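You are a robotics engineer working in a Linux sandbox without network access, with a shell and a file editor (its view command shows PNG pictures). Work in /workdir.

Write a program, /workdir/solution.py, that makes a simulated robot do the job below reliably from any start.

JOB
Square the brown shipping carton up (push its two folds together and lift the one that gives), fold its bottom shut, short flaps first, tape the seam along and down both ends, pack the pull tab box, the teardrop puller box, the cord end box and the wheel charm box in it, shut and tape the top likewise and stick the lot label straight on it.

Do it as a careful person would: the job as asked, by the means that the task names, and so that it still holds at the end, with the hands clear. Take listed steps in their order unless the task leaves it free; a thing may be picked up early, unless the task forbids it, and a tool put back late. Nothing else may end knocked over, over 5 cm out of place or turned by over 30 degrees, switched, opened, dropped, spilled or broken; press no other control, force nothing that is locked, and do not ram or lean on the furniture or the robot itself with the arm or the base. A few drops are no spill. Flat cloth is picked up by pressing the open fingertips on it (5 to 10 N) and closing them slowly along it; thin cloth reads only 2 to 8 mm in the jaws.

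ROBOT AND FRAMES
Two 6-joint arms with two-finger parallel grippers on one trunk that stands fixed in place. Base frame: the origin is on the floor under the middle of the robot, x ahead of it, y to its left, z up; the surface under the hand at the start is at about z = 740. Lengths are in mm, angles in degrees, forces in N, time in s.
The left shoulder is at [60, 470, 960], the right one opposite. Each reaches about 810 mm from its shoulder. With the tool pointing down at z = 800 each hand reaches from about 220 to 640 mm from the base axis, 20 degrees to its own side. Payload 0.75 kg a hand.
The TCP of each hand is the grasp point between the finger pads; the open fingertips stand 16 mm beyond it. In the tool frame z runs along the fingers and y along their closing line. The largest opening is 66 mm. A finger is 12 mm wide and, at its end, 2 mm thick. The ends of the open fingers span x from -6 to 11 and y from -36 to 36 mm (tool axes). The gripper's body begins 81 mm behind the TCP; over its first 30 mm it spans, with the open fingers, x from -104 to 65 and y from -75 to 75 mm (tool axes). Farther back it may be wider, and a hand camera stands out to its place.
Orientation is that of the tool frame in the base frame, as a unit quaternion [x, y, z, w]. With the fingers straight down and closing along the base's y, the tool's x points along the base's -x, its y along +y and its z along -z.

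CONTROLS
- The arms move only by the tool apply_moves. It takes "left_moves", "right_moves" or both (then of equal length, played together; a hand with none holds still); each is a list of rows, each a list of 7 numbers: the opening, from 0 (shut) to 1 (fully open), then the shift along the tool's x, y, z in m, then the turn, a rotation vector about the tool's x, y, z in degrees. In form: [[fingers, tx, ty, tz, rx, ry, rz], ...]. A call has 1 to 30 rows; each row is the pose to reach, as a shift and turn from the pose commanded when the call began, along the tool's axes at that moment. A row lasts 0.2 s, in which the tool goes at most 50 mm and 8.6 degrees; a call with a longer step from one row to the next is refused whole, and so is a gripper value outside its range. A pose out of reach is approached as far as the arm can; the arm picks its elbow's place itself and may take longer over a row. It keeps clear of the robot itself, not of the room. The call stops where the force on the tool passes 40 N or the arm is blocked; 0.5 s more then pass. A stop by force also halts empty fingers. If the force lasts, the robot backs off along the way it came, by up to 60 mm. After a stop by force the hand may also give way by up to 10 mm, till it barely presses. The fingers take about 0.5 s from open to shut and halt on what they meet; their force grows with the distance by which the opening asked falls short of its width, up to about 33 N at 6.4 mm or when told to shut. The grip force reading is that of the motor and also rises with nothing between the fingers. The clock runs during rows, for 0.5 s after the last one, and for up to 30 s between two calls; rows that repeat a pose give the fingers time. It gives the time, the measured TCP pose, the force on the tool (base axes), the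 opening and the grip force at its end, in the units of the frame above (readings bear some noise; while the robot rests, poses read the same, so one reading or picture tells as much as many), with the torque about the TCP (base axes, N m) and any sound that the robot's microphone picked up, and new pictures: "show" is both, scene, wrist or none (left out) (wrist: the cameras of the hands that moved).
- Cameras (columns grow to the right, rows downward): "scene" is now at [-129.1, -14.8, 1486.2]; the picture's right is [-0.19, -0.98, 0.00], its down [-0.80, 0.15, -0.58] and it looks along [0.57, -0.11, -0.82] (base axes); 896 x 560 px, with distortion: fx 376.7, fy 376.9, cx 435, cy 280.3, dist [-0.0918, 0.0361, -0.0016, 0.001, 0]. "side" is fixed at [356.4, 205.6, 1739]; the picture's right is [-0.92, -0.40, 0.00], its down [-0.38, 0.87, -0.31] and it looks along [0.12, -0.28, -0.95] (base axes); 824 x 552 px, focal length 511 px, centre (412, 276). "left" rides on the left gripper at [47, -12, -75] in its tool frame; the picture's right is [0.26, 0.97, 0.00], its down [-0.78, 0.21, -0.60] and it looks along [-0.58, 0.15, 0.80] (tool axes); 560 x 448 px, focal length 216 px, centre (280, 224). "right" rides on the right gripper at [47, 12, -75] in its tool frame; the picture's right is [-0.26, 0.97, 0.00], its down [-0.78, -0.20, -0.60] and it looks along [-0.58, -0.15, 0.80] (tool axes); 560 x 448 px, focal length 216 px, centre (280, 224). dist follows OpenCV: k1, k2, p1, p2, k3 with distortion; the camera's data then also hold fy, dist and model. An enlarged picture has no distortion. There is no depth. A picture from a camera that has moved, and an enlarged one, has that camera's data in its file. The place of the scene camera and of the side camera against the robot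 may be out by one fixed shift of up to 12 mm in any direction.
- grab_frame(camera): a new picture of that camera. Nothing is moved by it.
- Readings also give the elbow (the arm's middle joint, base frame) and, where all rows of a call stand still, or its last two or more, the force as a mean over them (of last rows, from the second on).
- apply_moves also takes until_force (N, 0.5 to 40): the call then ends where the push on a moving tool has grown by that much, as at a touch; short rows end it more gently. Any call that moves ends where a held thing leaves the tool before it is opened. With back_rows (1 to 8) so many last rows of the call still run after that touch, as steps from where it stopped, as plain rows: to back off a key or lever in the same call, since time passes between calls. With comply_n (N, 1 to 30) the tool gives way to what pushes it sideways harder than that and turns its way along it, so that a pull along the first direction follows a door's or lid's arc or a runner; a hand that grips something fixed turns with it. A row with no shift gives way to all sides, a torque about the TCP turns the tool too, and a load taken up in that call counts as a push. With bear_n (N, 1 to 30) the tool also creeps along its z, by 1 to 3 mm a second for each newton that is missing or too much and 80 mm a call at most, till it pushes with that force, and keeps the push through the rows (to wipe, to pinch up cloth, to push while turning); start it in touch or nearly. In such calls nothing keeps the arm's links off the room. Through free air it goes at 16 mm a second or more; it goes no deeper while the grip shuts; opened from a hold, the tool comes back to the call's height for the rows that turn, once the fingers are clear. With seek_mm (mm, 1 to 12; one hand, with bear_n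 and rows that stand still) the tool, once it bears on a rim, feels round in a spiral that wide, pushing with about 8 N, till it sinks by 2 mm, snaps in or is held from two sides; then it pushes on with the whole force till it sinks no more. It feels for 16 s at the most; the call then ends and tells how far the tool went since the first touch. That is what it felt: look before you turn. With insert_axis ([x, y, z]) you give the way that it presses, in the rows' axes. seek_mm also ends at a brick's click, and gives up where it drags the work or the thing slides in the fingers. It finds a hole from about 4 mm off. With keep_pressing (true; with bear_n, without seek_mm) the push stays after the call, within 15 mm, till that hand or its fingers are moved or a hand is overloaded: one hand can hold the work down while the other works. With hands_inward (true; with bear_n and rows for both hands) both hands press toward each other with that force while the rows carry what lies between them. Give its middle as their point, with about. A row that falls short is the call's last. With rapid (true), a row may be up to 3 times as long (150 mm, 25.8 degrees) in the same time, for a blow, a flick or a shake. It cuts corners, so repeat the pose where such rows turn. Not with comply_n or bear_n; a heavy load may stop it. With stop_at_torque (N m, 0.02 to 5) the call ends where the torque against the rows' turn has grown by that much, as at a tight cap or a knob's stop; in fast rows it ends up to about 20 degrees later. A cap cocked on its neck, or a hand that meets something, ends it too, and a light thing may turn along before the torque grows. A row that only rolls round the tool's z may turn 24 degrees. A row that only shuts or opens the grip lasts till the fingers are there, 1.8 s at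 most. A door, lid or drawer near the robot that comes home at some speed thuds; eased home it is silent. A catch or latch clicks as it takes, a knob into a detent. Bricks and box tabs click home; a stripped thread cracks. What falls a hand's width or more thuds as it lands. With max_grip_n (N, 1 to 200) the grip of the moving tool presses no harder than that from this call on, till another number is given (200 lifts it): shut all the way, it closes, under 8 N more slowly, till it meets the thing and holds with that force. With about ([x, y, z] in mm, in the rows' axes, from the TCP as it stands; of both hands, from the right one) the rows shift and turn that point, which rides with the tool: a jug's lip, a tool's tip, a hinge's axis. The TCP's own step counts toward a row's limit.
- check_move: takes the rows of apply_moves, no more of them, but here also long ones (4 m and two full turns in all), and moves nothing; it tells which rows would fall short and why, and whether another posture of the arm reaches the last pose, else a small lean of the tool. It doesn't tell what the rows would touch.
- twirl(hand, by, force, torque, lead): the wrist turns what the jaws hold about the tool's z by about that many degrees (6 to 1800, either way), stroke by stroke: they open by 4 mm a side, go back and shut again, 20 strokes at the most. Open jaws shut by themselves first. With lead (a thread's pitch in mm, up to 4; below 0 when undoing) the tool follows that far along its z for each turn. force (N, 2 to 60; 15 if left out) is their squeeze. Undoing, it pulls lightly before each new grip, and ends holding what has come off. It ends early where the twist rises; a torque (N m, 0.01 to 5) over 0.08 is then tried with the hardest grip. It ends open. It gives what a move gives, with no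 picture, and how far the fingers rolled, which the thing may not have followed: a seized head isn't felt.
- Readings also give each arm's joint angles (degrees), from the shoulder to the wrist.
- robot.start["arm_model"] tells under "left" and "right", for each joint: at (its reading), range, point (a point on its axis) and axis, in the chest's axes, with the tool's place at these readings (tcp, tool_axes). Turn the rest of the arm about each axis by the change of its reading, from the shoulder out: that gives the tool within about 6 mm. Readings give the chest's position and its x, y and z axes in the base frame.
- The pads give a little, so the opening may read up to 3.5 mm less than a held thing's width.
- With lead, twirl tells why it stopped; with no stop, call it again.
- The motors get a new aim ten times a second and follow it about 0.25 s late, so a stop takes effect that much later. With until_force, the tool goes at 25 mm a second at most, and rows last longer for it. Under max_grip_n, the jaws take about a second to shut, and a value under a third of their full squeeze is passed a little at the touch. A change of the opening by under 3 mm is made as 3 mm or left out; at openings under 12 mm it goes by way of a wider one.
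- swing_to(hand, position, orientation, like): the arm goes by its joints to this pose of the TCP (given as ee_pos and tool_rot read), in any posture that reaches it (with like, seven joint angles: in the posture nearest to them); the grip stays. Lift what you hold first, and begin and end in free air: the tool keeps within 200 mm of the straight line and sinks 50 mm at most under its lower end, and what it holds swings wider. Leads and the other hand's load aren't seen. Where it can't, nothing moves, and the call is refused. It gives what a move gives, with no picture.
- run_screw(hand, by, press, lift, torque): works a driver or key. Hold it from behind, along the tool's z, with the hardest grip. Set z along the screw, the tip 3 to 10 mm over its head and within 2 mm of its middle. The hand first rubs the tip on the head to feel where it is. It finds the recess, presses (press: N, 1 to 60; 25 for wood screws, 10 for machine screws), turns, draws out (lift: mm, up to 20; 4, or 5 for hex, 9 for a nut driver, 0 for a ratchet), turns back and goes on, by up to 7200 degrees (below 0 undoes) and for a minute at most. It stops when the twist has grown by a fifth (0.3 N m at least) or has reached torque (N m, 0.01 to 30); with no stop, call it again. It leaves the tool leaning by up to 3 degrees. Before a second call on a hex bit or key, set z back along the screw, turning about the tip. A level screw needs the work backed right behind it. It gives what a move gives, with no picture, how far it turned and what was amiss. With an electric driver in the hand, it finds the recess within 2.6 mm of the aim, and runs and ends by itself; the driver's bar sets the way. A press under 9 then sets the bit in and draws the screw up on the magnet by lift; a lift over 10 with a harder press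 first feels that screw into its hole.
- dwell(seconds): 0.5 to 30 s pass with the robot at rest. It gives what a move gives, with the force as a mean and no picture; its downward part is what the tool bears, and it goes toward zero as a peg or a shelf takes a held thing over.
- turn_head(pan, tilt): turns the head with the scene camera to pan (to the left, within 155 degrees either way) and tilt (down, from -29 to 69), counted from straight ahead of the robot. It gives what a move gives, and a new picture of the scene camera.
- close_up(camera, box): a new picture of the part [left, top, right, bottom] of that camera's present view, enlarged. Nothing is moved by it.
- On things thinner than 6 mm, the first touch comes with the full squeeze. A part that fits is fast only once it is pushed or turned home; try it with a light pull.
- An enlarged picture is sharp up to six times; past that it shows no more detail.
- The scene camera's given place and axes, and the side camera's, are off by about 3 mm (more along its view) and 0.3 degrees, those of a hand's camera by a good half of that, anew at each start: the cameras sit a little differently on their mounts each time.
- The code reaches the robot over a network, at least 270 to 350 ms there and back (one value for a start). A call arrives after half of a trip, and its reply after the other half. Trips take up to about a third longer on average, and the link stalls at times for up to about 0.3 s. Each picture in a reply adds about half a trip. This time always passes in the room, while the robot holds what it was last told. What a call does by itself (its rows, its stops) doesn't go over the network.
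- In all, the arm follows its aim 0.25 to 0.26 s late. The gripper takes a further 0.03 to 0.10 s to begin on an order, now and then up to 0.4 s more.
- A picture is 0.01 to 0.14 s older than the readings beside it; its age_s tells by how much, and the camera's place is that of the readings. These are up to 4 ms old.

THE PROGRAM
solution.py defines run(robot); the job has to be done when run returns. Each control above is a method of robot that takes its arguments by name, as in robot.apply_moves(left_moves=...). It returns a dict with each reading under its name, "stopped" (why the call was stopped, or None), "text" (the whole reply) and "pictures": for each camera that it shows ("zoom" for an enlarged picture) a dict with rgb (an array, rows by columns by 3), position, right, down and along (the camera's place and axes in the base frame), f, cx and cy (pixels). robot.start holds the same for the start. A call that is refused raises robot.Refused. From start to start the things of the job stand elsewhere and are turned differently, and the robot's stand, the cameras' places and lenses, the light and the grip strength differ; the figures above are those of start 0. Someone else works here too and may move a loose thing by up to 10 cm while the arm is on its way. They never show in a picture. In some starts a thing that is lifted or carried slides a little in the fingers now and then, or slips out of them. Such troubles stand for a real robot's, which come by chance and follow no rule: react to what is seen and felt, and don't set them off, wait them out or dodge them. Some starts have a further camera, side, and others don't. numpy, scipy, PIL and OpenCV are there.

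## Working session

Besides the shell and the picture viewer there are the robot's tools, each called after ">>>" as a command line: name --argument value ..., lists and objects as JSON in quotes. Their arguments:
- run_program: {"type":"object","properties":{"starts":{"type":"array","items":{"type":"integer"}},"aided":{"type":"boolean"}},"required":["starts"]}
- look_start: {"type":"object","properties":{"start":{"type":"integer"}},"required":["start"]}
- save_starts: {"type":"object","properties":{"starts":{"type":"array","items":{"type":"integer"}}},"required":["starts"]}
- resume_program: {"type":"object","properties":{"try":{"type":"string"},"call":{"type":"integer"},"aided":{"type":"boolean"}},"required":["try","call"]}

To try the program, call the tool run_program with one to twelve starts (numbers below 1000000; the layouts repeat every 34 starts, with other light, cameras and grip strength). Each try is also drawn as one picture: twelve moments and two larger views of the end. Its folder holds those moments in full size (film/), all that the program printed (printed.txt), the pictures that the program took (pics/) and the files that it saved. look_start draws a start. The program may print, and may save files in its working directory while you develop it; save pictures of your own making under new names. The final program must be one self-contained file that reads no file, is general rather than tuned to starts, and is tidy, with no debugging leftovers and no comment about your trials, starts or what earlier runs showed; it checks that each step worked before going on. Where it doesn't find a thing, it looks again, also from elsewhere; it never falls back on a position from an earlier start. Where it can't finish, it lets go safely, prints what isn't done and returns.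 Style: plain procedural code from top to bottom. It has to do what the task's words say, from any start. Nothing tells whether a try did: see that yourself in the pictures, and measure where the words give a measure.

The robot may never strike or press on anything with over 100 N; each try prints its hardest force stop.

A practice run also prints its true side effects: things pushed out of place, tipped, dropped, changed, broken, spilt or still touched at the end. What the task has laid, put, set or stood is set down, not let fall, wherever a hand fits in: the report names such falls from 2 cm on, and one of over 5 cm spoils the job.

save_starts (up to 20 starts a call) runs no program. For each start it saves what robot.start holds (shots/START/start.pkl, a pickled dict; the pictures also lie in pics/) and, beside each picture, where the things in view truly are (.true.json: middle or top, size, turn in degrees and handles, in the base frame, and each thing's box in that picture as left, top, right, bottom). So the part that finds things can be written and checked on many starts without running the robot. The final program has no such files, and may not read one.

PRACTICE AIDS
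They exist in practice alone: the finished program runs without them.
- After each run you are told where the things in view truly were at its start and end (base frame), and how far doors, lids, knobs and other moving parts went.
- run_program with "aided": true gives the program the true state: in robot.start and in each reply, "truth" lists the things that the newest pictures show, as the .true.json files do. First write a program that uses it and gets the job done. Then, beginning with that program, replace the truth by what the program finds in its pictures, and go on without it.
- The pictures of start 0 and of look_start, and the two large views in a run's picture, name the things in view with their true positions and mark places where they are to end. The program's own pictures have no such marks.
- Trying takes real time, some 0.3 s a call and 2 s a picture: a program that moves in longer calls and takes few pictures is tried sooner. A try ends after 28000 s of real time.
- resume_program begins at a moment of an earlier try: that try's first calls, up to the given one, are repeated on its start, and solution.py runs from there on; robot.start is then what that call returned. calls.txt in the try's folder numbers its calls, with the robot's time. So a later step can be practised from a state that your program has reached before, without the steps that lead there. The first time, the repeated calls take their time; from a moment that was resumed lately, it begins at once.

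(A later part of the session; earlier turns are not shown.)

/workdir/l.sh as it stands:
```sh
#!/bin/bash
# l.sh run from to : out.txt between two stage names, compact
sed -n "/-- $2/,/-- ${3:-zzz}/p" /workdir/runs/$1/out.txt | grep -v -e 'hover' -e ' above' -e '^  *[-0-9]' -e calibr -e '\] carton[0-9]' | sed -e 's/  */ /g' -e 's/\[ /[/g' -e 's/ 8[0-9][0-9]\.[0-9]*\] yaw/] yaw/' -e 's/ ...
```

```bash
cd /workdir && cat dev/steps.py
```

```text
# ---------------------------------------------------------------- folding

HALF_LENGTH, HALF_WIDTH, FLAP = 114, 78.5, 73
BOTTOM, TOP = 909, 836
TIP = vec(2.5, 0, 16)
PAD = vec(2.5, 0, 6)
SHUT_JAWS = [to(g=0), to(), to(), to()]
carton = {}


def stand_at(pose):
    """Notes where the carton stands: s runs along its seam to the left, c across it away from the robot."""
    c, s, _ = rz(pose[2]).T
    carton.update(pose=vec(pose), centre=vec(pose[0], pose[1], 0), yaw=pose[2], s=s, c=c)
    return s, c


def standing(shape, height):
    """The standing carton up to that height: shape is its pose and the angle by which it is out of square."""
    body = block((-HALF_WIDTH, HALF_WIDTH), (-HALF_LENGTH, HALF_LENGTH), (741, height))
    return [at(shape, body + np.outer(body[:, 0], [0, sind(shape[3]), 0]))]


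def locate(height):
    """Looks where the standing carton, which reaches up to that height, is now."""
    directions = stand_at(see_carton(partial(standing, height=height), np.r_[carton['pose'], 0], [40, 40, 15, 4])[:3])
    check('located')
    return directions


def on(s, c, z):
    return carton['centre'] + s * carton['s'] + c * carton['c'] + z * UP


def leaning(toward, by, closing):
    """Tool orientation for fingers that point down and, by that angle, toward a level direction."""
    return axes(toward * sind(by) - UP * cosd(by), closing)


def short_flap_arc(end, hinge, angle, off=0):
    """The place for a fingertip that pushes a short flap (end: 1 left, -1 right) which stands at that angle."""
    r = 62 - angle / 6
    return on(end * (111 - r * sind(angle) + (7 + off) * cosd(angle)), 0, hinge + r * cosd(angle) + (7 + off) * sind(angle))


def fold_short_flaps(top, goal):
    """Creases the right flap until it stays down, and leaves the left hand holding the left one down."""
    hinge = top - 6
    arm['right']['contact'], arm['left']['contact'] = PAD, TIP

    def pinch(angle, back=0):
        Q, R = rot(-carton['c'] * angle), leaning(carton['c'], 25, carton['s'])
        return on(-111, -10, hinge) + Q @ (67 * UP - back * R[:, 2]), Q @ R

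    go('right', via('right', *pinch(0, 55), .55) + [to(*pinch(0, 25)), to(*pinch(0))] + SHUT_JAWS)
    go('right', [to(*pinch(a)) for a in (8, 16, 24, 32, 40, 32, 24)], turn=4)
    was, way = carton['pose'], []
    for f in (.25, .5, .75, 1):
        s, c = stand_at(between(was, goal, f))
        way.append(to(*pinch(22)))
    go('right', way + [to(), to(g=.35), to(), to(*pinch(22, 45))], step=15, turn=4)
    check('creased')

    arm['right']['contact'] = TIP
    left, right = leaning(-s, 28, c), leaning(s, 50, -c)
    move(via('left', on(175, 0, hinge + 70), left, 1), [to(on(-150, 0, hinge + 120), right, 1)])
    s, c = locate(top + FLAP)
    move([to(on(135, 0, hinge - 5)), to(on(120, 0, hinge - 5))], [to(short_flap_arc(-1, hinge, 10, 25)), to(short_flap_arc(-1, hinge, 18, 4))], step=20)
    pushes = [(a, 3 * cosd(a) * s) for a in (30, 45, 60, 75, 90)]
    move([to(push=-f / 2) for a, f in pushes], [to(short_flap_arc(-1, hinge, a), push=f - 4 * sind(a) * UP) for a, f in pushes] + [to()], step=8)
    check('pushed')
    upright = leaning(c, 10, s)
    move([to(push=[0, 0, 0]), to(aim('left') + 15 * s, g=0), to(short_flap_arc(1, hinge, 0, 10) + 20 * c)],
         [to(short_flap_arc(-1, hinge, 70, 10), push=[0, 0, 0]), to(on(-100, 0, hinge + 85)), to(on(-100, 0, hinge + 85), upright)])
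    s, c = locate(top + FLAP)
    go('right', to(on(-100, 0, hinge + 60)))
    settle('right', within=2)
    go('right', [to(on(-100, 0, hinge + 20)), to(on(-97, 0, hinge - 23)), to(on(-109, 0, hinge - 23), g=14 / 66), to(), to()], step=12)
    check('straddled')
    go('right', [to(g=.5), to(on(-88, 0, hinge - 20), g=.8)], step=8)
    pushes = [(a, 4 * cosd(a) * s) for a in (0, 15, 30, 45, 60, 75, 92)]
    move([to(short_flap_arc(1, hinge, a) + 20 * c, push=-f - 3 * sind(a) * UP) for a, f in pushes] + [to()],
         [to(push=f) for a, f in pushes], step=8)
    check('left pushed')
    go('right', [to(on(-92, 0, hinge - 20), g=1, push=[0, 0, 0]), to(), to(on(-92, 0, hinge + 95))], step=20)
    check('shorts')


def fold_long_flaps(top):
    """Creases both long flaps and leaves the left hand holding them shut."""
    s, c, hinge = carton['s'], carton['c'], top - 2
    arm['right']['contact'] = PAD

    def pinch(side, angle, back=0):
        Q, R = rot(-side * s * angle), leaning(s, 58, side * c)
        return on(-94, side * 75.5, hinge) + Q @ (63 * UP - back * R[:, 2]), Q @ R

    go('right', via('right', on(-150, -76, hinge + 125), pinch(-1, 0)[1], .5) + [to(*pinch(-1, 0, 45)), to(*pinch(-1, 0, 20)), to(*pinch(-1, 0))] + SHUT_JAWS)
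    go('right', [to(*pinch(-1, a)) for a in range(8, 49, 8)], turn=4)
    check('near 48')
    go('left', [to(on(100, 20, hinge + 28), push=[0, 0, 0]), to(on(165, 0, hinge + 85), leaning(-s, 28, c), 1)])
    go('right', [to(*pinch(-1, a)) for a in (56, 64, 72, 78, 78, 65, 52, 44)] + [to(g=.3), to(), to(*pinch(-1, 42, 55))], turn=4.5)
    check('near')
    go('right', [to(aim('right') - 15 * s + 40 * UP)])
    go('right', via('right', on(-145, 60, hinge + 110), pinch(1, 0)[1], .5) + [to(*pinch(1, 0, 45)), to(*pinch(1, 0, 20)), to(*pinch(1, 0))] + SHUT_JAWS)
    go('right', [to(*pinch(1, a)) for a in range(8, 73, 8)], turn=4)
    check('far')
    go('left', [to(on(85, -20, hinge + 85)), to(on(75, -20, hinge + 65)), to(on(75, -12, hinge + 45)), to(on(75, 0, hinge + 30), push=-4 * UP)], step=12)
    go('right', [to(*pinch(1, 60), .35), to(), to(aim('right') - 45 * s + 8 * UP), to(aim('right') - 100 * s + 50 * UP)], step=15)
    check('out')
    go('left', [to(on(75, 0, hinge + 18), g=.7, push=-8 * UP), to(on(75, 0, hinge + 6), g=.5, push=-15 * UP), to()], step=5)
    check('shut')


# ---------------------------------------------------------------- taping

GRIP_ON_GUN, ROLLER_ON_GUN = vec(-40, -18.3, 774), vec(141.5, -50.5, 769)
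MIDDLE = vec(2.5, 0, 0)
gun = {}


def in_hand(points, slip):
    """Points of the gun in the right tool's frame, when the gun has slipped by this shift and turn in the jaws."""
    return (points - GRIP_ON_GUN) @ DOWN @ rot(slip[3:]).T + MIDDLE + slip[:3]


def see_gun_in_hand():
    """Looks how the gun has slipped in the right hand, and gives the distance by which that moves its roller."""
    a = arm['right']

    def parts_at(slip):
        return [in_hand(part, slip) @ a['facing'].T + a['at'] for part in (GUN_HUB, GUN_HANDLE)]

    view = look('right', parts_at(np.zeros(6))[0], 90)
    found = [outline_pose(view, hue(view, 'red'), parts_at, vec(0, 0, 0, 0, pivot, 0), [5, 1.5, 5, 2, 20, 2]) for pivot in (0, 25)]
    gun['slip'], share = max(found, key=lambda f: f[1])
    noteview('gun', view, hue(view, 'red'), parts_at(gun['slip']), gun['slip'], share)
    gun_report()
    if share < .3:
        raise Trouble('the tape gun is not in the hand as it should be')
    return np.linalg.norm(in_hand(ROLLER_ON_GUN, gun['slip']) - in_hand(ROLLER_ON_GUN, np.zeros(6)))


def gun_leaning(by):
    """Tool orientation in which the gun's handle leads along the seam, raised by that angle."""
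    return axes(carton['c'], UP * cosd(by) - carton['s'] * sind(by)) @ rot(gun['slip'][3:]).T


def grip_gun():
    """Grips the gun's handle next to the roll and gives the gun's pose."""
    a = arm['right']
    a['contact'], gun['slip'] = MIDDLE, np.zeros(6)
    pose = hover('tape gun', 'right', lambda pose: (at(pose, GRIP_ON_GUN) + 70 * UP, rz(pose[2]) @ DOWN))
    grip = at(pose, GRIP_ON_GUN)
    go('right', to(grip + 28 * UP, rz(pose[2]) @ DOWN))
    settle('right')
    go('right', [to(grip)] + SHUT_JAWS, step=10)
    if not 18 < a['width'] < 26:
        raise Trouble('the tape gun was not gripped')
    a.update(holds='tape gun', load=2.6, load_at=vec(-70, 25, 0))
    return pose


def park_gun():
    """Makes room by moving the gun to the right, barely off the table."""
    if find('tape gun')[1] > -505:
        pose = grip_gun()
        place = vec(pose[0], -535, pose[2])
        go('right', [to(at(p, GRIP_ON_GUN) + 12 * UP) for p in (pose, place)], step=15)
        put_gun_down(place)
        rest('right')
        if find('tape gun')[1] > -505:
            raise Trouble('the tape gun is still in the way')


def take_gun():
    pose = grip_gun()
    grip = aim('right')
    go('right', [to(grip + 40 * UP), to()], step=12)
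    if see_gun_in_hand() > 25:
        put_gun_down(pose)
        raise Trouble('the tape gun slipped in the hand')
    go('right', [to(grip + 100 * UP), to([420, -470, 1000])], step=25)


def put_gun_down(pose):
    a = arm['right']
    a['contact'] = in_hand(GRIP_ON_GUN, gun['slip'])
    grip, R = at(pose, GRIP_ON_GUN), rz(pose[2]) @ DOWN @ rot(gun['slip'][3:]).T
    if aim('right')[2] > 870:
        go('right', via('right', vec(420, -470, 1020), R) + [to(grip + 110 * UP), to(grip + 40 * UP)])
    go('right', [to(grip, R), to()], step=8)
    a.update(holds=None, load=0.0)
    go('right', [to(), to(g=.8), to(), to(), to(grip + 60 * UP), to(grip + 180 * UP)])
    seen['tape gun'] = pose


def tape_seam(top):
    """Rolls one strip up the right end, along the seam and down the left end, and cuts it."""
    s, c = locate(top)
    a = arm['right']
    go('right', via('right', on(-172, 0, top + 190), gun_leaning(68)))
    see_gun_in_hand()
    a['contact'] = in_hand(ROLLER_ON_GUN, gun['slip'])
    go('right', [to(on(-152, 0, top - 25), gun_leaning(90)), to(on(-140, 0, top - 56))], step=20)
    settle('right')
    check('gun')
    go('right', [to(on(-126, 0, top - 50)), to(on(-126, 0, top - 40), push=5 * s)], step=5)
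    check('touch')
    go('right', [to(on(-126, 0, top - 6))], step=5)
    check('wall')
    go('right', [to(on(-126, 0, top + 16)), to(on(-108, 0, top + 20), push=[0, 0, 0]), to(on(-90, 0, top + 18))], step=5)
    check('over')
    go('right', [to(on(-88, 0, top + 12)), to(on(-84, 0, top + 12), push=-6 * UP), to()], step=5)
    check('edge')
    if (aim('right') - point('right')) @ s > 20:
        raise Trouble('edge')
    go('right', to(on(0, 0, top + 12), gun_leaning(90)), step=10)
    away = unit(.62 * s + .78 * c)
    go('left', [to(push=[0, 0, 0]), to(on(85, 15, top + 30)), to(on(66, 58, top + 30), leaning(-away, 50, np.cross(away, UP)), .45),
                to(on(62, 55, top + 4)), to(push=-14 * UP)], step=15)
    check('half')
    for x, lean in ((60, 60), (90, 46), (105, 42), (114, 41)):
        go('right', to(on(x, 0, top + 12), gun_leaning(lean), push=-6 * UP), step=8, turn=4)
        check(f's{x}')
    for angle in (20, 40, 60, 80, 90):
        out = s * sind(angle) + UP * cosd(angle)
        go('right', to(on(116 - angle // 90 * 2, 0, top) + 12 * out, gun_leaning(40), push=-4 * out), step=4)
        check(f't{angle}')
    go('right', [to(on(126, 0, top - 48)), to()], step=5)
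    check('wall2')
    for lean in (45, 50, 55, 60, 70):
        go('right', [to(R=gun_leaning(lean)), to()], turn=3)
        check('cut')
        if 'snap' in latest['text']:
            break
    go('right', [to(push=[0, 0, 0]), to(on(150, 0, top - 35), gun_leaning(65)), to(on(150, -10, top + 50), gun_leaning(75))], step=15)
    go('left', [to(push=[0, 0, 0]), to(aim('left') + 40 * UP + 30 * away), to(on(200, 150, top + 100))])
    check('taped')
    go('right', [to(on(0, -20, top + 60), gun_leaning(90)), to(on(-130, -20, top + 60))])
    see_gun_in_hand()


# ---------------------------------------------------------------- carrying the carton

def clasp(pose, z, roll, gap=0, squeeze=0):
    """Way points at which the open fingertips of both hands point at the carton's end walls."""
    s, c = stand_at(pose)
    lean = 90 - 12 * cosd(roll)
    return [to(on(end * (HALF_LENGTH + gap), 0, z), rot(-s * roll) @ leaning(-end * s, lean, -end * c), 1, -end * squeeze * s)
            for end in (1, -1)]


def both(legs, **options):
    return move(*map(list, zip(*legs)), **options)


def take_carton(height, z, roll, squeeze):
    locate(height)
    pose = carton['pose']
    for h in HANDS:
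        arm[h]['contact'] = TIP
    move(*[via(h, *way[:3]) for h, way in zip(HANDS, clasp(pose, 970, roll, 50))])
    both([clasp(pose, z + 30, roll, 25), clasp(pose, z, roll, 14)])
    settle(*HANDS, within=2, tries=2)
    both([clasp(pose, z, roll, 1)] + [clasp(pose, z, roll, 1, squeeze)] * 2, step=6)
    check('clasped')
    return pose


def leave_carton(pose, z, roll, squeeze):
    both([clasp(pose, z - 4, roll, 1, squeeze)] * 2, step=5)
    check('down')
    both([clasp(pose, z - 2, roll, 1), clasp(pose, z + 2, roll, 15)], step=6)
    both([clasp(pose, z + 40, roll, 30), clasp(pose, 980, roll, 50)])


def turn_over(goal):
    """Lifts the carton between both hands, rolls it half a turn and sets it down at the goal."""
    start = take_carton(BOTTOM, 828, -15, 5)
    both([clasp(start, 880, -15, 1, 5)] + [clasp(between(start, goal, f), 900, -15, 1, 5) for f in (1 / 3, 2 / 3, 1)], step=15, turn=4)
    check('lifted')
    both([clasp(goal, 900, roll, 1, 5) for roll in (30, 75, 120, 165)], turn=6)
    check('rolled')
    both([clasp(goal, 835, 165, 1, 5)], step=12)
    leave_carton(goal, 821, 165, 5)
    check('upright')


def shift_carton(height, goal):
    """Carries the upright carton to the goal, barely off the table."""
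    start = take_carton(height, 821, 160, 7)
    both([clasp(between(start, goal, f), 829, 160, 1, 7) for f in (0, 1 / 3, 2 / 3, 1)], step=12, turn=3)
    leave_carton(goal, 821, 160, 7)
    check('shifted')


# ---------------------------------------------------------------- packing and labelling

# For each box in turn: its place along the seam, the level that it stands on, and the tilt that keeps the hand off the flaps.
PACKING = (70, 748, 22), (0, 744, 0), (70, 782, 22), (0, 778, 0)


def pack_box(name, s, floor, tilt):
    take_box(name, 20, 195)
    locate(TOP + FLAP)
    place = shifted(carton['pose'], 0, s)
    put_box(place, floor, 955, 20, 20, tilt)
    del seen[name]
    view = look('left', at(place, block((-45, 45), (-26, 26), [floor + BOX_HEIGHT])), 40)
    found = spot_rectangle(view, (77, 39) if BOXES[name] else (90, 52), floor + BOX_HEIGHT, place, 20, place[2] + np.arange(-16, 17, 4))
    keepview('packed' + name[0], view); note('packed', place, found); box_report('packed', name, place)


def label_grip(ahead):
    return axes(ahead * cosd(24) - UP * sind(24), UP)


def take_label():
    """Pinches the label's free end and peels it off the feeder."""
    def grip(pose, back, up):
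        return at(pose, [-51 - back, 0, LABEL_LEVEL + up]), label_grip(rz(pose[2])[:, 0])

    arm['left']['contact'] = PAD
    pose = hover('label', 'left', lambda pose: grip(pose, 76, 70), .6)
    go('left', to(*grip(pose, 41, 10)))
    settle('left')
    go('left', to(*grip(pose, 0, 0)), step=8)
    settle('left')
    go('left', SHUT_JAWS)
    arm['left']['holds'] = 'label'
    go('left', [to(*grip(pose, back, up)) for back, up in ((0, 10), (15, 25), (30, 50), (50, 90), (50, 120))], step=6)
    label_report('peeled')


def stick_label():
    """Lays the label along the far flap, free end first, and dabs it down."""
    s, c = locate(TOP)
    arm['right']['contact'] = TIP
    move(via('left', on(40, 32, TOP + 95), label_grip(-s)), via('right', on(-130, 10, TOP + 110), leaning(s, 35, -c), .7))
    settle('left')
    label_report('above')
    go('left', [to(on(x, 32, TOP + z)) for x, z in ((31, 72), (33, 60), (37, 45), (41, 30), (44, 18), (46, 12), (46, 12))], step=5)
    label_report('laid')

    def dab(x):
        go('right', [to(on(x, 32, TOP + 14), push=[0, 0, 0]), to(on(x, 32, TOP + 1)), to(push=-5 * UP), to(), to(push=[0, 0, 0]), to(on(x, 32, TOP + 14))], step=7)

    go('right', to(on(-48, 32, TOP + 40)))
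    dab(-46)
    go('right', [to(on(-20, 32, TOP + 14)), to(on(-20, 32, TOP + 1)), to(push=-5 * UP), to()], step=7)
    arm['left']['holds'] = None
    go('left', [to(aim('left') + 4 * UP, g=.2), to(), to(), to(aim('left') + 40 * s + 8 * UP)], step=5)
    go('left', to(on(200, 80, TOP + 100)))
    go('right', [to(push=[0, 0, 0]), to(aim('right') + 14 * UP)], step=7)
    for x in (3, 26, 48):
        dab(x)
    label_report('stuck')
    rest(*HANDS)
```

```bash
cd /workdir && cat dev/dbg.py dev/dry.py dev/ed.py
```

```text
# ---- debugging aids
import builtins, json
from PIL import Image
np.set_printoptions(precision=1, suppress=True, linewidth=200)
T = {}
MEM = {}; WARN=[0]
def print(*a):
    if bot is not None and hasattr(bot, 'apply_moves'): builtins.print(*a, file=open('out.txt', 'a'))
    else: builtins.print(*a)
def rep(h, tag='', J=0):
    a = arm[h]
    print(f"{tag} t={latest['time']:.0f} {h[0]} aim {aim(h)} err {point(h)-aim(h)} rot {rotvec(a['facing']@a['R'].T)} F {a['force']} w {a['width']}" + (f" J {a['angles']}" if J else ''))
def dproj(c, P):
    d = np.atleast_2d(vec(P)) - c['position']; x = d@c['right']/(d@c['along']); y = d@c['down']/(d@c['along'])
    if c.get('dist') is not None:
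        k1, k2, p1, p2, k3 = c['dist']; r2 = x*x+y*y; k = 1+r2*(k1+r2*(k2+r2*k3))
        x, y = x*k+2*p1*x*y+p2*(r2+2*x*x), y*k+p1*(r2+2*y*y)+2*p2*x*y
    return np.column_stack([c['cx']+c['f']*x, c['cy']+c.get('fy', c['f'])*y])
def dsave(p, name):
    Image.fromarray(p['rgb']).save(name+'.png')
    json.dump({k: (np.asarray(v).tolist()) for k, v in p.items() if k != 'rgb'}, open(name+'.json', 'w'))
def snap(cam, name, P=None, size=300):
    c = p = bot.grab_frame(camera=cam)['pictures'][cam]
    if P is not None:
        u, v = dproj(c, P)[0]; H, W = c['rgb'].shape[:2]; hw = min(W/2, c['f']*size/2/np.linalg.norm(vec(P)-c['position'])); hh = hw*H/W
        u = np.clip(u, hw, W-hw); v = np.clip(v, hh, H-hh)
        p = bot.close_up(camera=cam, box=[int(u-hw), int(v-hh), int(u+hw), int(v+hh)])['pictures']['zoom']
    dsave(p, name); return p
def tru(*names, cams=('scene', 'side')):
    T.clear()
    for c in cams:
        if c=='side' and not MEM.get('side'): continue
        for t in bot.grab_frame(camera=c).get('truth') or []: T[t['name'].replace('brown shipping carton', 'C')] = t
    for n, t in T.items():
        if any(k in n for k in names): print('   ', n, {k: v for k, v in t.items() if k in ('centre', 'top', 'yaw', 'tilt', 'now', 'foot_top_z')})
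    return T
def angs(tag='', cams=('side',)):
    tru(cams=cams)
    print('  ', tag, ' '.join(f"{''.join(w[0] for w in n.split()[1:])}={t['now']:.0f}" for n, t in sorted(T.items()) if 'now' in t and abs(t['now']) > 1.5), '|', ' '.join(f"{n} {t.get('centre', t.get('top'))} y{t['yaw']} t{t.get('tilt')}" for n, t in T.items() if n in ('C', 'C inside')))
def flat_truth():
    t = tru()['C inside']; C = rz(t['yaw']+90); c = vec(t['top'][0], t['top'][1], 0)+C@vec(40, 0, 0)
    return C, (lambda x, y, z: c+C@vec(x, y, z))
import pickle, zlib, base64
SKIP=[None]
def resume(robot):
    global bot
    st=pickle.loads(zlib.decompress(base64.b64decode(STATE['blob'])))
    bot=robot; arm.update(st['arm']); eyes.update(st['eyes']); seen.update(st['seen']); carton.update(st['carton']); gun.update(st['gun']); MEM.update(st['mem']); SKIP[0]=STATE['name']
    take_readings(robot.start)
def mark(name):
    take_readings(bot.dwell(seconds=.5))
    blob=base64.b64encode(zlib.compress(pickle.dumps(dict(arm=arm,eyes=eyes,seen=seen,carton=carton,gun=gun,mem=MEM)))).decode()
    open('marks.txt', 'a').write(name+' '+json.dumps(dict(time=latest['time'],name=name,blob=blob))+'\n')
class Done(Exception): pass
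def stage(name):
    if SKIP[0] is not None:
        if SKIP[0]!=name: return False
        SKIP[0]=None
    elif name==globals().get('UNTIL'): raise Done
    else: mark(name)
    note('--',name); return True


def others(cams=('side','scene')):
    tru(cams=cams)
    for n,t in T.items():
        if not n.startswith('C ') and not n.endswith('box') and 'label' not in n and 'leaflet' not in n: print('     ',n,{k:v for k,v in t.items() if k not in('name','box')})
def gun_true(zguess):
    """true gun pose (origin, axes) from truth"""
    g=tru()['red tape gun']; c=vec(g['centre']); d=unit(vec(g['handles'][0])-c)
    u=unit(UP-d*(UP@d)); v=np.cross(d,u); al=np.clip(cosd(g['tilt'])/u[2],-1,1)
    z=max((al*u+s*np.sqrt(1-al*al)*v for s in(1,-1)),key=lambda z:z@zguess)
    a=np.degrees(np.arctan2(-17.5,-93.7)); x=rot(-a*z)@d
    return c,np.column_stack([x,np.cross(z,x),z])
ROLLER=vec(141.5,-50.5,0)
def gun_calib():
    a=arm['right']; c,G=gun_true(-a['facing'][:,2])
    a['contact']=a['facing'].T@(c+G@ROLLER-a['at']); Q=(G@DOWN).T@a['facing']
    print('  gun roller in hand',a['contact'],'rot',rotvec(Q),'true roller',c+G@ROLLER); return Q
def carton_true():
    """centre and axes (x along length left->right wall, y front->back wall, z bottom->top) of the erected carton"""
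    tru(); X=Z=None; pts=[]
    A=lambda n,k='axis': vec(T[n][k])
    print('   T',{n[2:]:(t.get('pivot'),t.get('axis'),t.get('now')) for n,t in T.items() if n.startswith('C ') and 'pivot' in t}, T.get('C'), T.get('C inside'))
def carton_pose(show=True):
    """true centre and axes of the squared carton: X toward the left wall, Y toward the back wall, Z toward its top"""
    tru(); rows=[];
    loc={'left bottom flap':(-112,0,-42),'right bottom flap':(112,0,-42),'left top flap':(-112,0,42),'right top flap':(112,0,42),'front bottom flap':(0,-76,-46),'back bottom flap':(0,77,-46),'front top flap':(0,-76,46),'back top flap':(0,77,46)}
    A=[];B=[]
    for n,l in loc.items():
        if 'C '+n in T: A.append(l); B.append(T['C '+n]['pivot'])
    for n,l in {'C':(0,-76,0),'C back wall':(0,77,0),'C left wall':(-112,0,0),'C right wall':(112,0,0)}.items():
        if n in T: A.append(l); B.append(T[n]['centre'])
    A=vec(A)*[-1,1,1];B=vec(B); r,e=Rotation.align_vectors(B-B.mean(0),A-A.mean(0)); F=r.as_matrix(); c=B.mean(0)-F@A.mean(0)
    if show: builtins.print('   carton',c,'X',np.round(F[:,0],2).tolist(),'Z',np.round(F[:,2],2).tolist(),f'n{len(A)} e{e/len(A)**.5:.1f}',' '.join(f"{''.join(w[0] for w in n.split()[1:])}={t['now']:.0f}" for n, t in sorted(T.items()) if 'now' in t and abs(t['now']) > 1.5),file=open('out.txt','a'))
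    return c,F
_take=take_readings
def take_readings(reply):
    for l in reply.get('text','').split('\n'):
        if l and not l.startswith(('time:','left_','right_','chest','head','left joints allow','right joints allow','picture','truth')) and 'stops so far' not in l: print('   >>',l[:260])
    return _take(reply)
_command_for=command_for
def command_for(h,p,R,push):
    r=_command_for(h,p,R,push); q=arm[h]['q']; lo,hi=arm[h]['range']
    if (q[2]<30 or (q-lo).min()<3 or (hi-q).min()<3) and latest['time']!=WARN[0]: WARN[0]=latest['time']; print('   !! limit',h,p,q)
    return r

def kframe(show=True):
    """work frame of the standing carton: s along the seam (leftward), c across (away), z true height"""
    c,F=carton_pose(show); s=F[:,0]*np.sign(F[1,0]); s=unit([s[0],s[1],0]); K=np.column_stack([s,np.cross(s,UP),UP])
    return K,(lambda *v: vec(c[0],c[1],0)+K@vec(*v))
DRY=False; EXPECT=None
def expect(c,X,Z):
    global EXPECT
    EXPECT=vec(c),np.column_stack([unit(X),np.cross(unit(Z),unit(X)),unit(Z)])
AIDED=[True]
def check(tag):
    if DRY or not MEM['aided']: return
    c,F=carton_pose(False); K=np.column_stack([carton['s'],carton['c'],UP]); sx=F[:,0]*np.sign(F[:,0]@carton['s'])
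    d=K.T@(c-carton['centre']); fl=' '.join(f"{''.join(w[0] for w in n.split()[1:])}={t['now']:.0f}" for n, t in sorted(T.items()) if 'now' in t and abs(t['now']) > 1.5 and n.split()[1:]!=['back','wall'])
    x=''
    if arm['right']['load']>2 and 'red tape gun' in T:
        g,G=gun_true(-arm['right']['facing'][:,2]); x=f"roller {K.T@(g+G@ROLLER-vec(c[0],c[1],0))} a {np.degrees(np.arctan2(-G[2,0],-G[:,0]@K[:,0])):.0f}"
    print(f"{tag:9s} t={latest['time']:.0f} d {d} yaw {np.degrees(np.arctan2(-sx[0],sx[1]))-carton['yaw']:.1f} tilt {np.degrees(np.arccos(np.abs(F[2]).max())):.0f} {fl} | L {K.T@(point('left')-aim('left'))} R {K.T@(point('right')-aim('right'))}",x)
MARKS=()
def see():
    c,F=carton_pose(False); sx=F[:,0]*np.sign(F[1,0]); return stand_at(c,np.degrees(np.arctan2(-sx[0],sx[1])))
def note(*a): print(f"[{latest['time']:.0f}]",*[np.round(x,1) if isinstance(x,(float,np.floating)) else np.round(vec(x),1) if isinstance(x,(list,tuple)) else x for x in a])
NV=[0]
def noteview(tag,view,mask,parts,pose,share,guess=None):
    if tag=='carton' and MEM.get('aided'): tru(); view['truth']=dict(T,guess=guess,pose=pose,parts=parts)
    NV[0]+=1; name=f'{tag}{NV[0]:02d}'; note(name,pose,'share %.2f'%share); im=view['rgb'].copy(); e=rim(view,mask,parts)
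    if len(e):
        for p,g in zip(e,gaps(view,e,parts)): cv2.circle(im,tuple(map(int,p)),2,(0,255,0) if abs(g)<2.5 else (255,0,255) if g>0 else (0,0,255),-1)
    Image.fromarray(im).save(name+'.png'); keepview(name,view)
def keepview(name,view):
    import pickle; pickle.dump({**{k:view[k] for k in('camera','position','axes','f','centre')},'png':cv2.imencode('.png',view['rgb'])[1],'truth':dict(view.get('truth',{}))},open(name+'.pkl','wb'))
def flat_report(tag,goal=None):
    if DRY or not MEM['aided']: return
    tru(cams=('scene',)); t=T.get('C'); w=T['C left wall']['now'] if 'C left wall' in T else 180-T['C back wall']['now'] if 'C back wall' in T else None
    note(tag,'true',t and (t['centre'],t['yaw']+90,t.get('tilt')).__repr__(),'wall',w,'goal',goal,'L',point('left')-aim('left'),'R',point('right')-aim('right'))
def box_report(tag,name,*poses):
    if DRY or not MEM['aided']: return
    tru(cams=('left','scene')); t=T.get(name); a=arm['left']
    if not t: return note(tag,name,'unseen')
    x=[vec(*(p[:2]-t['centre'][:2]),upper_side(p[2]-t['yaw'])) for p in poses]
    if a['holds']: x+=['in hand',a['facing'].T@(vec(t['centre'])-point('left')),'tilt',t.get('tilt'),'w',a['width']]
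    note(tag,name[:5],*x)
def gun_report():
    if DRY or not MEM['aided']: return
    a=arm['right']; tru(cams=('scene','right'))
    if 'red tape gun' not in T: return
    c,G=gun_true(-a['facing'][:,2]); note('  gun true roller',a['facing'].T@(c+G@ROLLER-a['at']),'rot',rotvec(a['facing'].T@G@DOWN),'seen',in_hand(ROLLER_ON_GUN,gun['slip']))
def label_report(tag):
    if DRY or not MEM['aided']: return
    tru(cams=('scene','left')); K=np.column_stack([carton['s'],carton['c'],UP]); t=T.get('lot label')
    if t: note(tag,K.T@(vec(t['centre'])-carton['centre']),'yaw',upper_side(t['yaw']-carton['yaw']),t['tilt'],t['foot_top_z'],'w',arm['left']['width'])
import traceback
_send=send
def send(rows,**o):
    w=' '.join(f'{f.name}:{f.lineno}' for f in traceback.extract_stack() if f.filename==send.__code__.co_filename and f.name not in('run','job','both','go','move','send','attempt','<module>'))
    try: return _send(rows,**o)
    finally:
        if not DRY: open('log.txt','a').write(f"{latest['time']:.0f} {w} "+' | '.join(f"{h[0]} {aim(h).round()} e{point(h)-aim(h)} r{rotvec(arm[h]['facing']@arm[h]['R'].T).round()} F{arm[h]['force'].round()} w{arm[h]['width']} q{arm[h]['angles'].round()}" for h in rows).replace('. ',' ').replace('.]',']').replace('  ',' ').replace('  ',' ').replace('[ ','[')+'\n')
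# ---- end of aids
"""dry.py [start]: plays solution.py on a kinematic stand-in; prints per-call joint margins where they are poor"""
import sys,pickle,builtins,traceback,numpy as np
G={'__name__':'sol'}; exec(compile(open('/workdir/solution.py').read(),'solution.py','exec'),G); globals().update({k:v for k,v in G.items() if k not in('print','__name__')})
VERB='-v' in sys.argv
sys.path.insert(0,'/workdir/dev'); from sweep import cloud; CL=cloud(.5)[::3]
class Dry:
    class Refused(Exception): pass
    def __init__(s,st):
        s.start=st; s.q={h:vec(st[h+'_joint angles'])[JOINTS] for h in HANDS}; s.t=0; s.g={h:1 for h in HANDS}; s.cmd={}
        start_arms(s)
    def reply(s):
        r={'stopped':None,'text':'','time':s.t,'chest position':s.start['chest position']}
        for h in HANDS:
            p,R=forward(h,s.q[h])[:2]
            r.update({h+'_ee_pos':p,h+'_tool_rot':Rotation.from_matrix(R).as_quat(),h+'_joint angles':np.insert(s.q[h],2,0),h+'_wrist_force':np.zeros(3),h+'_torque':np.zeros(3),h+'_gripper_width':max(66*s.g[h],51 if getattr(s,'grip',0)==14 and h=='left' else 21 if arm[h]['contact'] is G['MIDDLE'] else 3),h+'_gripper_force':0})
        return r
    def line(s): return ' '.join([f'{f.name}:{f.lineno}' for f in traceback.extract_stack() if f.filename=='solution.py' and f.lineno>OFFS and f.name not in('run','job','both')][-2:])
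    def apply_moves(s,**k):
        s.grip=k.get('max_grip_n',getattr(s,'grip',0))
        for h in HANDS:
            if h+'_moves' not in k: continue
            p0,R0=s.cmd[h]; Q=[s.q[h]]; miss=0
            for r in k[h+'_moves']:
                s.cmd[h]=p0+R0@vec(r[1:4])*1000,R0@rot(r[4:]); s.g[h]=r[0]; q,m=inverse(h,*s.cmd[h],Q[-1]); Q.append(q); miss=max(miss,m)
            Q=vec(Q); s.q[h]=Q[-1]; lo,hi=arm[h]['range']; mar=np.minimum(Q-lo,hi-Q).min(0); jump=np.abs(np.diff(Q,axis=0)).max()
            bad=[f'miss {miss:.0f}']*int(miss>1)+[f'elbow {Q[:,2].min():.0f}']*int(Q[:,2].min()<38)+[f'pitch {np.abs(Q[:,4]).min():.0f}']*int(np.abs(Q[:,4]).min()<13)+[f'j{mar.argmin()} margin {mar.min():.0f}']*int(mar.min()<5)+[f'jump {jump:.0f}']*int(jump>22)
            P=np.vstack([CL@(R0@rot(r[4:])).T+p0+R0@vec(r[1:4])*1000 for r in k[h+'_moves']]); P=P[P[:,2]<843]; bad+=[f'plate {P[:,0].min():.0f}'] if len(P) and P[:,0].min()<183 else []
            if bad or VERB: print('L',s.line(),h[0],aim(h).round(),Q[-1].round(),*bad)
        s.t+=.2*len(r)+1; return s.reply()
    def swing_to(s,hand,position,orientation,like=None):
        s.cmd[hand]=vec(position),Rotation.from_quat(orientation).as_matrix(); s.q[hand],m=inverse(hand,*s.cmd[hand],vec(like)[JOINTS])
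        if m>1 or VERB: print('L',s.line(),'swing',hand,s.q[hand].round(),round(m))
        return s.reply()
    def dwell(s,seconds): return s.reply()
OFFS=open('/workdir/solution.py').read().split('# ---- end of aids')[0].count('\n')+1+(2 if 'STATE' in G else 0)
G['DRY']=True; G['print']=lambda *a:None
for n in ('snap','mark','others','angs','rep','note'): G[n]=lambda *a,**k:None
G['carton_pose']=lambda show=True:G['EXPECT']
def feel(ways,**k):
    for h in ways: G['move'](**{h:to(vec(*aim(h)[:2],744 if k.get('hold')==5 else 740))}); arm[h]['at']=arm[h]['p'].copy(); arm[h]['facing']=arm[h]['R']
    return True
G['feel']=feel
L=pickle.load(open('/workdir/dev/layouts.pkl','rb'))
if 'find' in G:
    G['find']=lambda name,hand=None:seen[name]
    G['glance']=lambda name,cam,near:near
    def sg(): gun['slip']=np.zeros(6); return 0
    G['see_gun_in_hand']=sg; G['look']=G['spot_rectangle']=G['keepview']=lambda *a:None
    G['see_carton']=lambda parts,guess,spread:vec(guess)
    G['far_things']=lambda:vec([(seen["label"][0]+45,y) for y in np.arange(-450,-140,20)+seen["label"][1]])
    def fr(tag,goal=None):
        if tag=='dragged': seen['flat carton']=goal
    G['flat_report']=fr
st=pickle.load(open('/workdir/shots/29/start.pkl','rb'))
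for n in [int(a) for a in sys.argv[1:] if a.isdigit()] or [29]:
    print('== layout',n)
    if 'find' in G: seen.clear(); seen.update({k:v.copy() for k,v in L[n].items() if k in THINGS}); G['table_edges']=lambda:L[n]['edges']
    try: G['run'](Dry(st))
    except Trouble as e: print('TROUBLE',e)
    if 'find' in G and VERB: print({k[:4]:v.round().tolist() for k,v in seen.items()})
"""ed.py helper: sub(file, old, new)"""
def sub(f,old,new,n=1):
    p=f'/workdir/dev/{f}.py'; s=open(p).read()
    assert s.count(old)>=1 and (n==0 or s.count(old)==n),(f,s.count(old),old[:60])
    open(p,'w').write(s.replace(old,new))
def redef(f,name,new):
    import re
    p=f'/workdir/dev/{f}.py'; s=open(p).read()
    m=re.search(r'^def '+name+r'\(.*?(?=^\S|\Z)',s[:],re.S|re.M); a=m.start()
    m2=re.search(r'^\S',s[s.index('\n',a):],re.M); b=len(s) if not m2 else s.index('\n',a)+m2.start()
    open(p,'w').write(s[:a]+(new.strip('\n')+'\n'+('\n\n' if b<len(s) else '') if new else '')+s[b:])
```

```bash
cd /workdir && ./l.sh 067_start18 gunb flip | head -50; echo; grep -n tape_seam runs/067_start18/log.txt | head -30 | cut -c1-200; ls runs/067_start18 | tr '\n' ' '
```

```text
[575] -- gunb
[591] gun10 [-0.1 0.7 -1.4 -0.7 2.3 0.2] share 0.71
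[591] gun true roller [-181.3 -38. 10.7] rot [0.9 2.3 0.3] seen [-178.7 -31.9 11.2]
[598] -- tapeb
located t=598 d [-3.9 4.8] yaw -0.4 bbf=90 fbf=90 lbf=90 rbf=90 | L [4.2 -0.7 -3.8] R [4. 2.4 -1.1] roller [-414.7 92.8 989.6] a 124
[610] gun12 [-1.8 0.4 -0.6 -1.2 2.7 -0.2] share 0.73
[610] gun true roller [-176.1 -28.2 16.7] rot [0.2 2.3 0. ] seen [-180.4 -31. 13.7]
gun t=619 d [-3.8 5.] yaw -0.4 bbf=90 fbf=90 lbf=90 rbf=90 | L [4. -0.8 -3.9] R [1. 1.2 1.2] roller [-136.6 -4.5 859. ] a 91
 >> heard: rip
touch t=623 d [-3.8 5.] yaw -0.4 bbf=90 fbf=90 lbf=90 rbf=90 | L [4.1 -0.7 -3.9] R [5. -3.2 -3.6] roller [-125.1 0.3 869.2] a 88
 >> heard: rip
wall t=627 d [-3.6 5.1] yaw -0.2 bbf=90 fbf=90 lbf=90 rbf=90 | L [4.3 -0.7 -3.9] R [10.1 -3. -3.3] roller [-124.8 1.5 902.8] a 88
over t=632 d [-3.5 5.2] yaw -0.2 bbf=90 fbf=90 lbf=90 rbf=90 | L [4.4 -0.6 -3.9] R [0.1 1.7 1.3] roller [-92.1 3.9 931.4] a 89
 >> heard: rip
edge t=636 d [-3.6 5.1] yaw -0.2 bbf=90 fbf=90 lbf=90 rbf=90 | L [4.4 -0.6 -4. ] R [-2.3 -2.2 -3.8] roller [-87.3 -0.9 920.1] a 90
 >> heard: rip, rip
half t=646 d [-3.8 5.6] yaw -0.1 bbf=90 fbf=90 lbf=90 rbf=90 | L [7.2 8.4 -2.3] R [-0. -2.8 -3.8] roller [1.3 0.2 921.1] a 91
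 >> heard: rip, rip
s60 t=650 d [-3.9 5.8] yaw -0.1 bbf=90 btf=2 fbf=90 lbf=90 rbf=90 | L [7.3 8.6 -2.4] R [-7. -7. -4.5] roller [51.4 -5.3 920. ] a 59
 >> heard: rip
s90 t=654 d [-3.8 6.] yaw -0.2 bbf=90 btf=2 fbf=90 lbf=90 rbf=90 | L [7.4 8.8 -2.3] R [-5.4 -9.1 -12. ] roller [74.6 -8.5 920.7] a 41
 >> heard: rip
s105 t=657 d [-3.7 6.1] yaw -0.3 bbf=90 btf=2 fbf=90 lbf=90 rbf=90 | L [7.4 8.8 -2.3] R [-3.9 -10.4 -15. ] roller [88.9 -11.4 920.1] a 37
 >> heard: rip
s114 t=660 d [-3.6 6.1] yaw -0.3 bbf=90 btf=2 fbf=90 lbf=90 rbf=90 | L [7.5 8.9 -2.3] R [-3.1 -10.6 -15.7] roller [97.3 -11.1 921. ] a 36
t20 t=664 d [-3.6 6.3] yaw -0.3 bbf=90 btf=2 fbf=90 lbf=90 rbf=90 | L [7.5 8.8 -2.3] R [-4. -5.3 -13.6] roller [105. -6. 920.] a 36
t40 t=667 d [-3.4 6.3] yaw -0.4 bbf=90 btf=2 fbf=90 lbf=90 rbf=90 | L [7.6 8.9 -2.2] R [-10.3 -1.1 -4.6] roller [108.4 -3.6 920.8] a 37
t60 t=670 d [-3.3 6.3] yaw -0.3 bbf=90 btf=2 fbf=90 lbf=90 rbf=90 | L [7.6 9. -2.2] R [-15.5 4.8 1.2] roller [109.7 2.3 919.6] a 38
t80 t=673 d [-3.3 6.4] yaw -0.2 bbf=90 btf=2 fbf=90 lbf=90 rbf=90 | L [7.7 9. -2.2] R [-19.8 10.5 11.4] roller [106.9 7.6 924.9] a 37
t90 t=676 d [-3.1 6.5] yaw -0.2 bbf=90 btf=2 fbf=90 lbf=90 rbf=90 | L [7.7 9. -2.2] R [-22.1 12.4 12.6] roller [101.7 9.7 925.6] a 36
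 >> heard: rip
wall2 t=681 d [-3.2 6.6] yaw -0.2 bbf=90 btf=2 fbf=90 lbf=90 rbf=90 | L [7.7 9.2 -2.4] R [-36.9 17.1 46.8] roller [80.7 12.8 920.3] a 25
cut t=685 d [-3.2 6.8] yaw -0.1 bbf=90 btf=2 fbf=90 lbf=90 rbf=90 | L [7.7 9.3 -2.4] R [-35.8 16.8 40.5] roller [76.2 12.3 920.4] a 29
 >> heard: rip
cut t=688 d [-3.2 6.9] yaw -0.1 bbf=90 btf=2 fbf=90 lbf=90 rbf=90 | L [7.6 9.6 -2.5] R [-36.2 16.8 41.8] roller [74.8 13.1 920.6] a 34
cut t=691 d [-3.2 7.] yaw -0.1 bbf=90 btf=2 fbf=90 lbf=90 rbf=90 | L [7.7 9.6 -2.5] R [-37.6 18.3 42.5] roller [72.4 14.4 920. ] a 38
cut t=695 d [-3.2 7.1] yaw -0.1 bbf=90 btf=2 fbf=90 lbf=90 rbf=90 | L [7.8 9.7 -2.5] R [-37.8 19.1 43.4] roller [70. 14.3 920.6] a 43
cut t=699 d [-3.2 7.1] yaw -0.1 bbf=90 btf=2 fbf=90 lbf=90 rbf=90 | L [7.8 9.8 -2.5] R [-38.4 21.9 46.5] roller [66. 14.2 920. ] a 53
 >> heard: rip
taped t=706 d [-4.3 3.5] yaw -0.5 bbf=90 fbf=90 lbf=90 | L [2.1 1.4 0.1] R [-1.8 5.9 2.9] roller [153.8 -5.9 964.4] a 76
 >> heard: snap
[711] gun13 [-0.8 0.7 -2.2 -0.9 -0.5 0.5] share 0.69
[711] gun true roller [-177. -32.2 14.4] rot [-1.5 1.5 1.1] seen [-179.5 -32.9 1.6]
[715] -- backb
[740] -- flip

187:610 tape_seam:1152 r [437 -234 1099] e[-0.9 1.7 -0.1] r[-1 -1 1] F[-8 -5 -7] w21.7 q[43 -11 133 -139 38 -57]
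188:615 tape_seam:1155 r [426 -204 853] e[-0.4 1.4 0.8] r[-0 -1 1] F[1 0 2] w21.7 q[43 -3 140 -149 49 -21]
189:616 tape_seam:1156 settle:301 r [426 -204 853] e[-0.3 -0.2 -1.3] r[-0 0 0] F[-7 -6 -5] w21.7 q[43 -3 140 -150 48 -20]
190:618 tape_seam:1156 settle:301 r [426 -204 853] e[1.6 -1.3 0.3] r[0 -0 -0] F[1 0 -11] w21.7 q[43 -3 139 -149 49 -21]
191:619 tape_seam:1156 settle:301 r [426 -204 853] e[0.8 1.4 1.2] r[0 -0 -0] F[1 2 -11] w21.7 q[43 -3 139 -148 49 -21]
192:623 tape_seam:1158 r [422 -190 869] e[-4.6 3.7 -3.6] r[0 1 1] F[2 -2 -15] w22.0 q[46 -4 137 -143 46 -26]
193:627 tape_seam:1160 r [422 -190 903] e[-6 8.6 -3.3] r[1 1 1] F[2 -2 -14] w22.3 q[46 -9 134 -138 40 -32]
194:632 tape_seam:1162 r [410 -156 927] e[1.6 0.6 1.3] r[-0 -0 0] F[-5 -10 -4] w21.7 q[52 -9 128 -125 41 -45]
195:636 tape_seam:1164 r [409 -151 921] e[-1.3 -2.8 -3.8] r[-0 1 -1] F[-3 -5 0] w21.7 q[53 -7 128 -123 42 -46]
196:641 tape_seam:1168 r [382 -71 921] e[-2.6 -2.5 -3.7] r[0 2 -1] F[-3 -8 3] w21.7 q[65 2 117 -111 50 -55]
197:646 tape_seam:1170 l [414 5 913] e[5.7 9.5 -2.3] r[5 -5 -1] F[-6 2 31] w29.1 q[37 45 56 44 79 -96]
198:650 tape_seam:1174 r [362 -14 921] e[-4.3 -8.9 -4.5] r[-1 2 -1] F[-1 -12 5] w21.7 q[79 25 84 -94 61 -101]
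199:654 tape_seam:1174 r [353 14 921] e[-6.9 -8.1 -12 ] r[-1 3 -1] F[-1 -16 3] w22.6 q[83 39 65 -90 65 -122]
200:657 tape_seam:1174 r [348 28 921] e[-8.6 -7 -15 ] r[-1 4 -1] F[-0 -18 2] w22.9 q[84 45 55 -87 66 -129]
201:660 tape_seam:1174 r [345 37 921] e[-9.1 -6.4 -15.7] r[-1 4 -1] F[-1 -20 2] w22.9 q[84 48 50 -86 67 -133]
202:664 tape_seam:1178 r [343 43 920] e[-3.7 -5.5 -13.6] r[0 3 -1] F[-1 -21 -2] w22.9 q[84 52 45 -87 68 -135]
203:667 tape_seam:1178 r [342 46 918] e[2.2 -10.1 -4.6] r[-1 1 -1] F[-2 -22 -1] w22.0 q[84 52 43 -88 68 -137]
204:670 tape_seam:1178 r [341 49 915] e[9.5 -13.1 1.2] r[-2 -1 -2] F[-2 -24 -2] w21.7 q[84 54 42 -89 69 -137]
205:673 tape_seam:1178 r [341 50 911] e[16.3 -15.4 11.4] r[-2 -3 -2] F[-0 -9 -2] w21.7 q[84 54 41 -91 69 -137]
206:676 tape_seam:1178 r [341 48 909] e[18.8 -16.9 12.6] r[-3 -3 -2] F[2 32 -7] w21.7 q[84 54 43 -92 69 -137]
207:681 tape_seam:1180 r [341 48 861] e[28 -29.4 46.8] r[-9 -7 -2] F[1 4 7] w22.3 q[84 56 46 -97 69 -137]
208:685 tape_seam:1183 r [341 48 861] e[27.3 -28.6 40.5] r[-8 -7 -2] F[1 24 -2] w23.2 q[83 51 53 -97 69 -128]
209:688 tape_seam:1183 r [341 48 861] e[27.5 -28.9 41.8] r[-8 -7 -1] F[1 22 0] w23.2 q[83 47 59 -98 68 -121]
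210:691 tape_seam:1183 r [341 48 861] e[29.4 -29.8 42.5] r[-8 -7 -1] F[1 19 2] w23.2 q[82 43 65 -100 67 -115]
211:695 tape_seam:1183 r [341 48 861] e[30.2 -29.8 43.4] r[-8 -7 -1] F[1 17 4] w23.2 q[82 39 70 -101 66 -108]
212:699 tape_seam:1183 r [341 48 861] e[33 -29.4 46.5] r[-8 -8 -1] F[0 13 9] w23.2 q[80 32 79 -103 65 -95]
213:703 tape_seam:1187 r [324 68 959] e[6.4 0.6 2.8] r[-0 -2 1] F[2 21 -4] w21.7 q[82 29 69 -93 63 -97]
214:706 tape_seam:1188 l [460 166 1009] e[0.7 2.4 0.1] r[0 -0 0] F[8 -4 -3] w29.8 q[19 34 61 48 98 -102]
215:711 tape_seam:1190 r [404 -201 969] e[2.7 -1.6 -1.7] r[-1 -1 0] F[6 10 -2] w21.7 q[47 -19 130 -121 32 -55]
327:1128 tape_seam:1152 r [446 -239 1026] e[-0.1 1 -0.2] r[0 -0 1] F[-9 -5 -2] w21.7 q[38 2 140 -160 53 -34]
calls.txt carton01.pkl carton01.png carton02.pkl carton02.png carton03.pkl carton03.png carton04.pkl carton04.png carton05.pkl carton05.png carton06.pkl carton06.png carton07.pkl carton07.png carton08.pkl carton08.png carton09.pkl carton09.png carton11.pkl carton11.png carton14.pkl carton14.png carton15.pkl carton15.png carton16.pkl carton16.png carton17.pkl carton17.png carton18.pkl carton18.png carton19.pkl carton19.png carton20.pkl carton20.png carton21.pkl carton21.png carton22.pkl carton22.png carton24.pkl carton24.png carton27.pkl carton27.png film film.png gun10.pkl gun10.png gun12.pkl gun12.png gun13.pkl gun13.png gun23.pkl gun23.png gun25.pkl gun25.png gun26.pkl gun26.png log.txt marks.txt out.txt packedc.pkl packedp.pkl packedt.pkl packedw.pkl pics printed.txt solution.py tapedb.json tapedb.png tapedsb.json tapedsb.png tapedst.json tapedst.png tapedt.json tapedt.png 
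```

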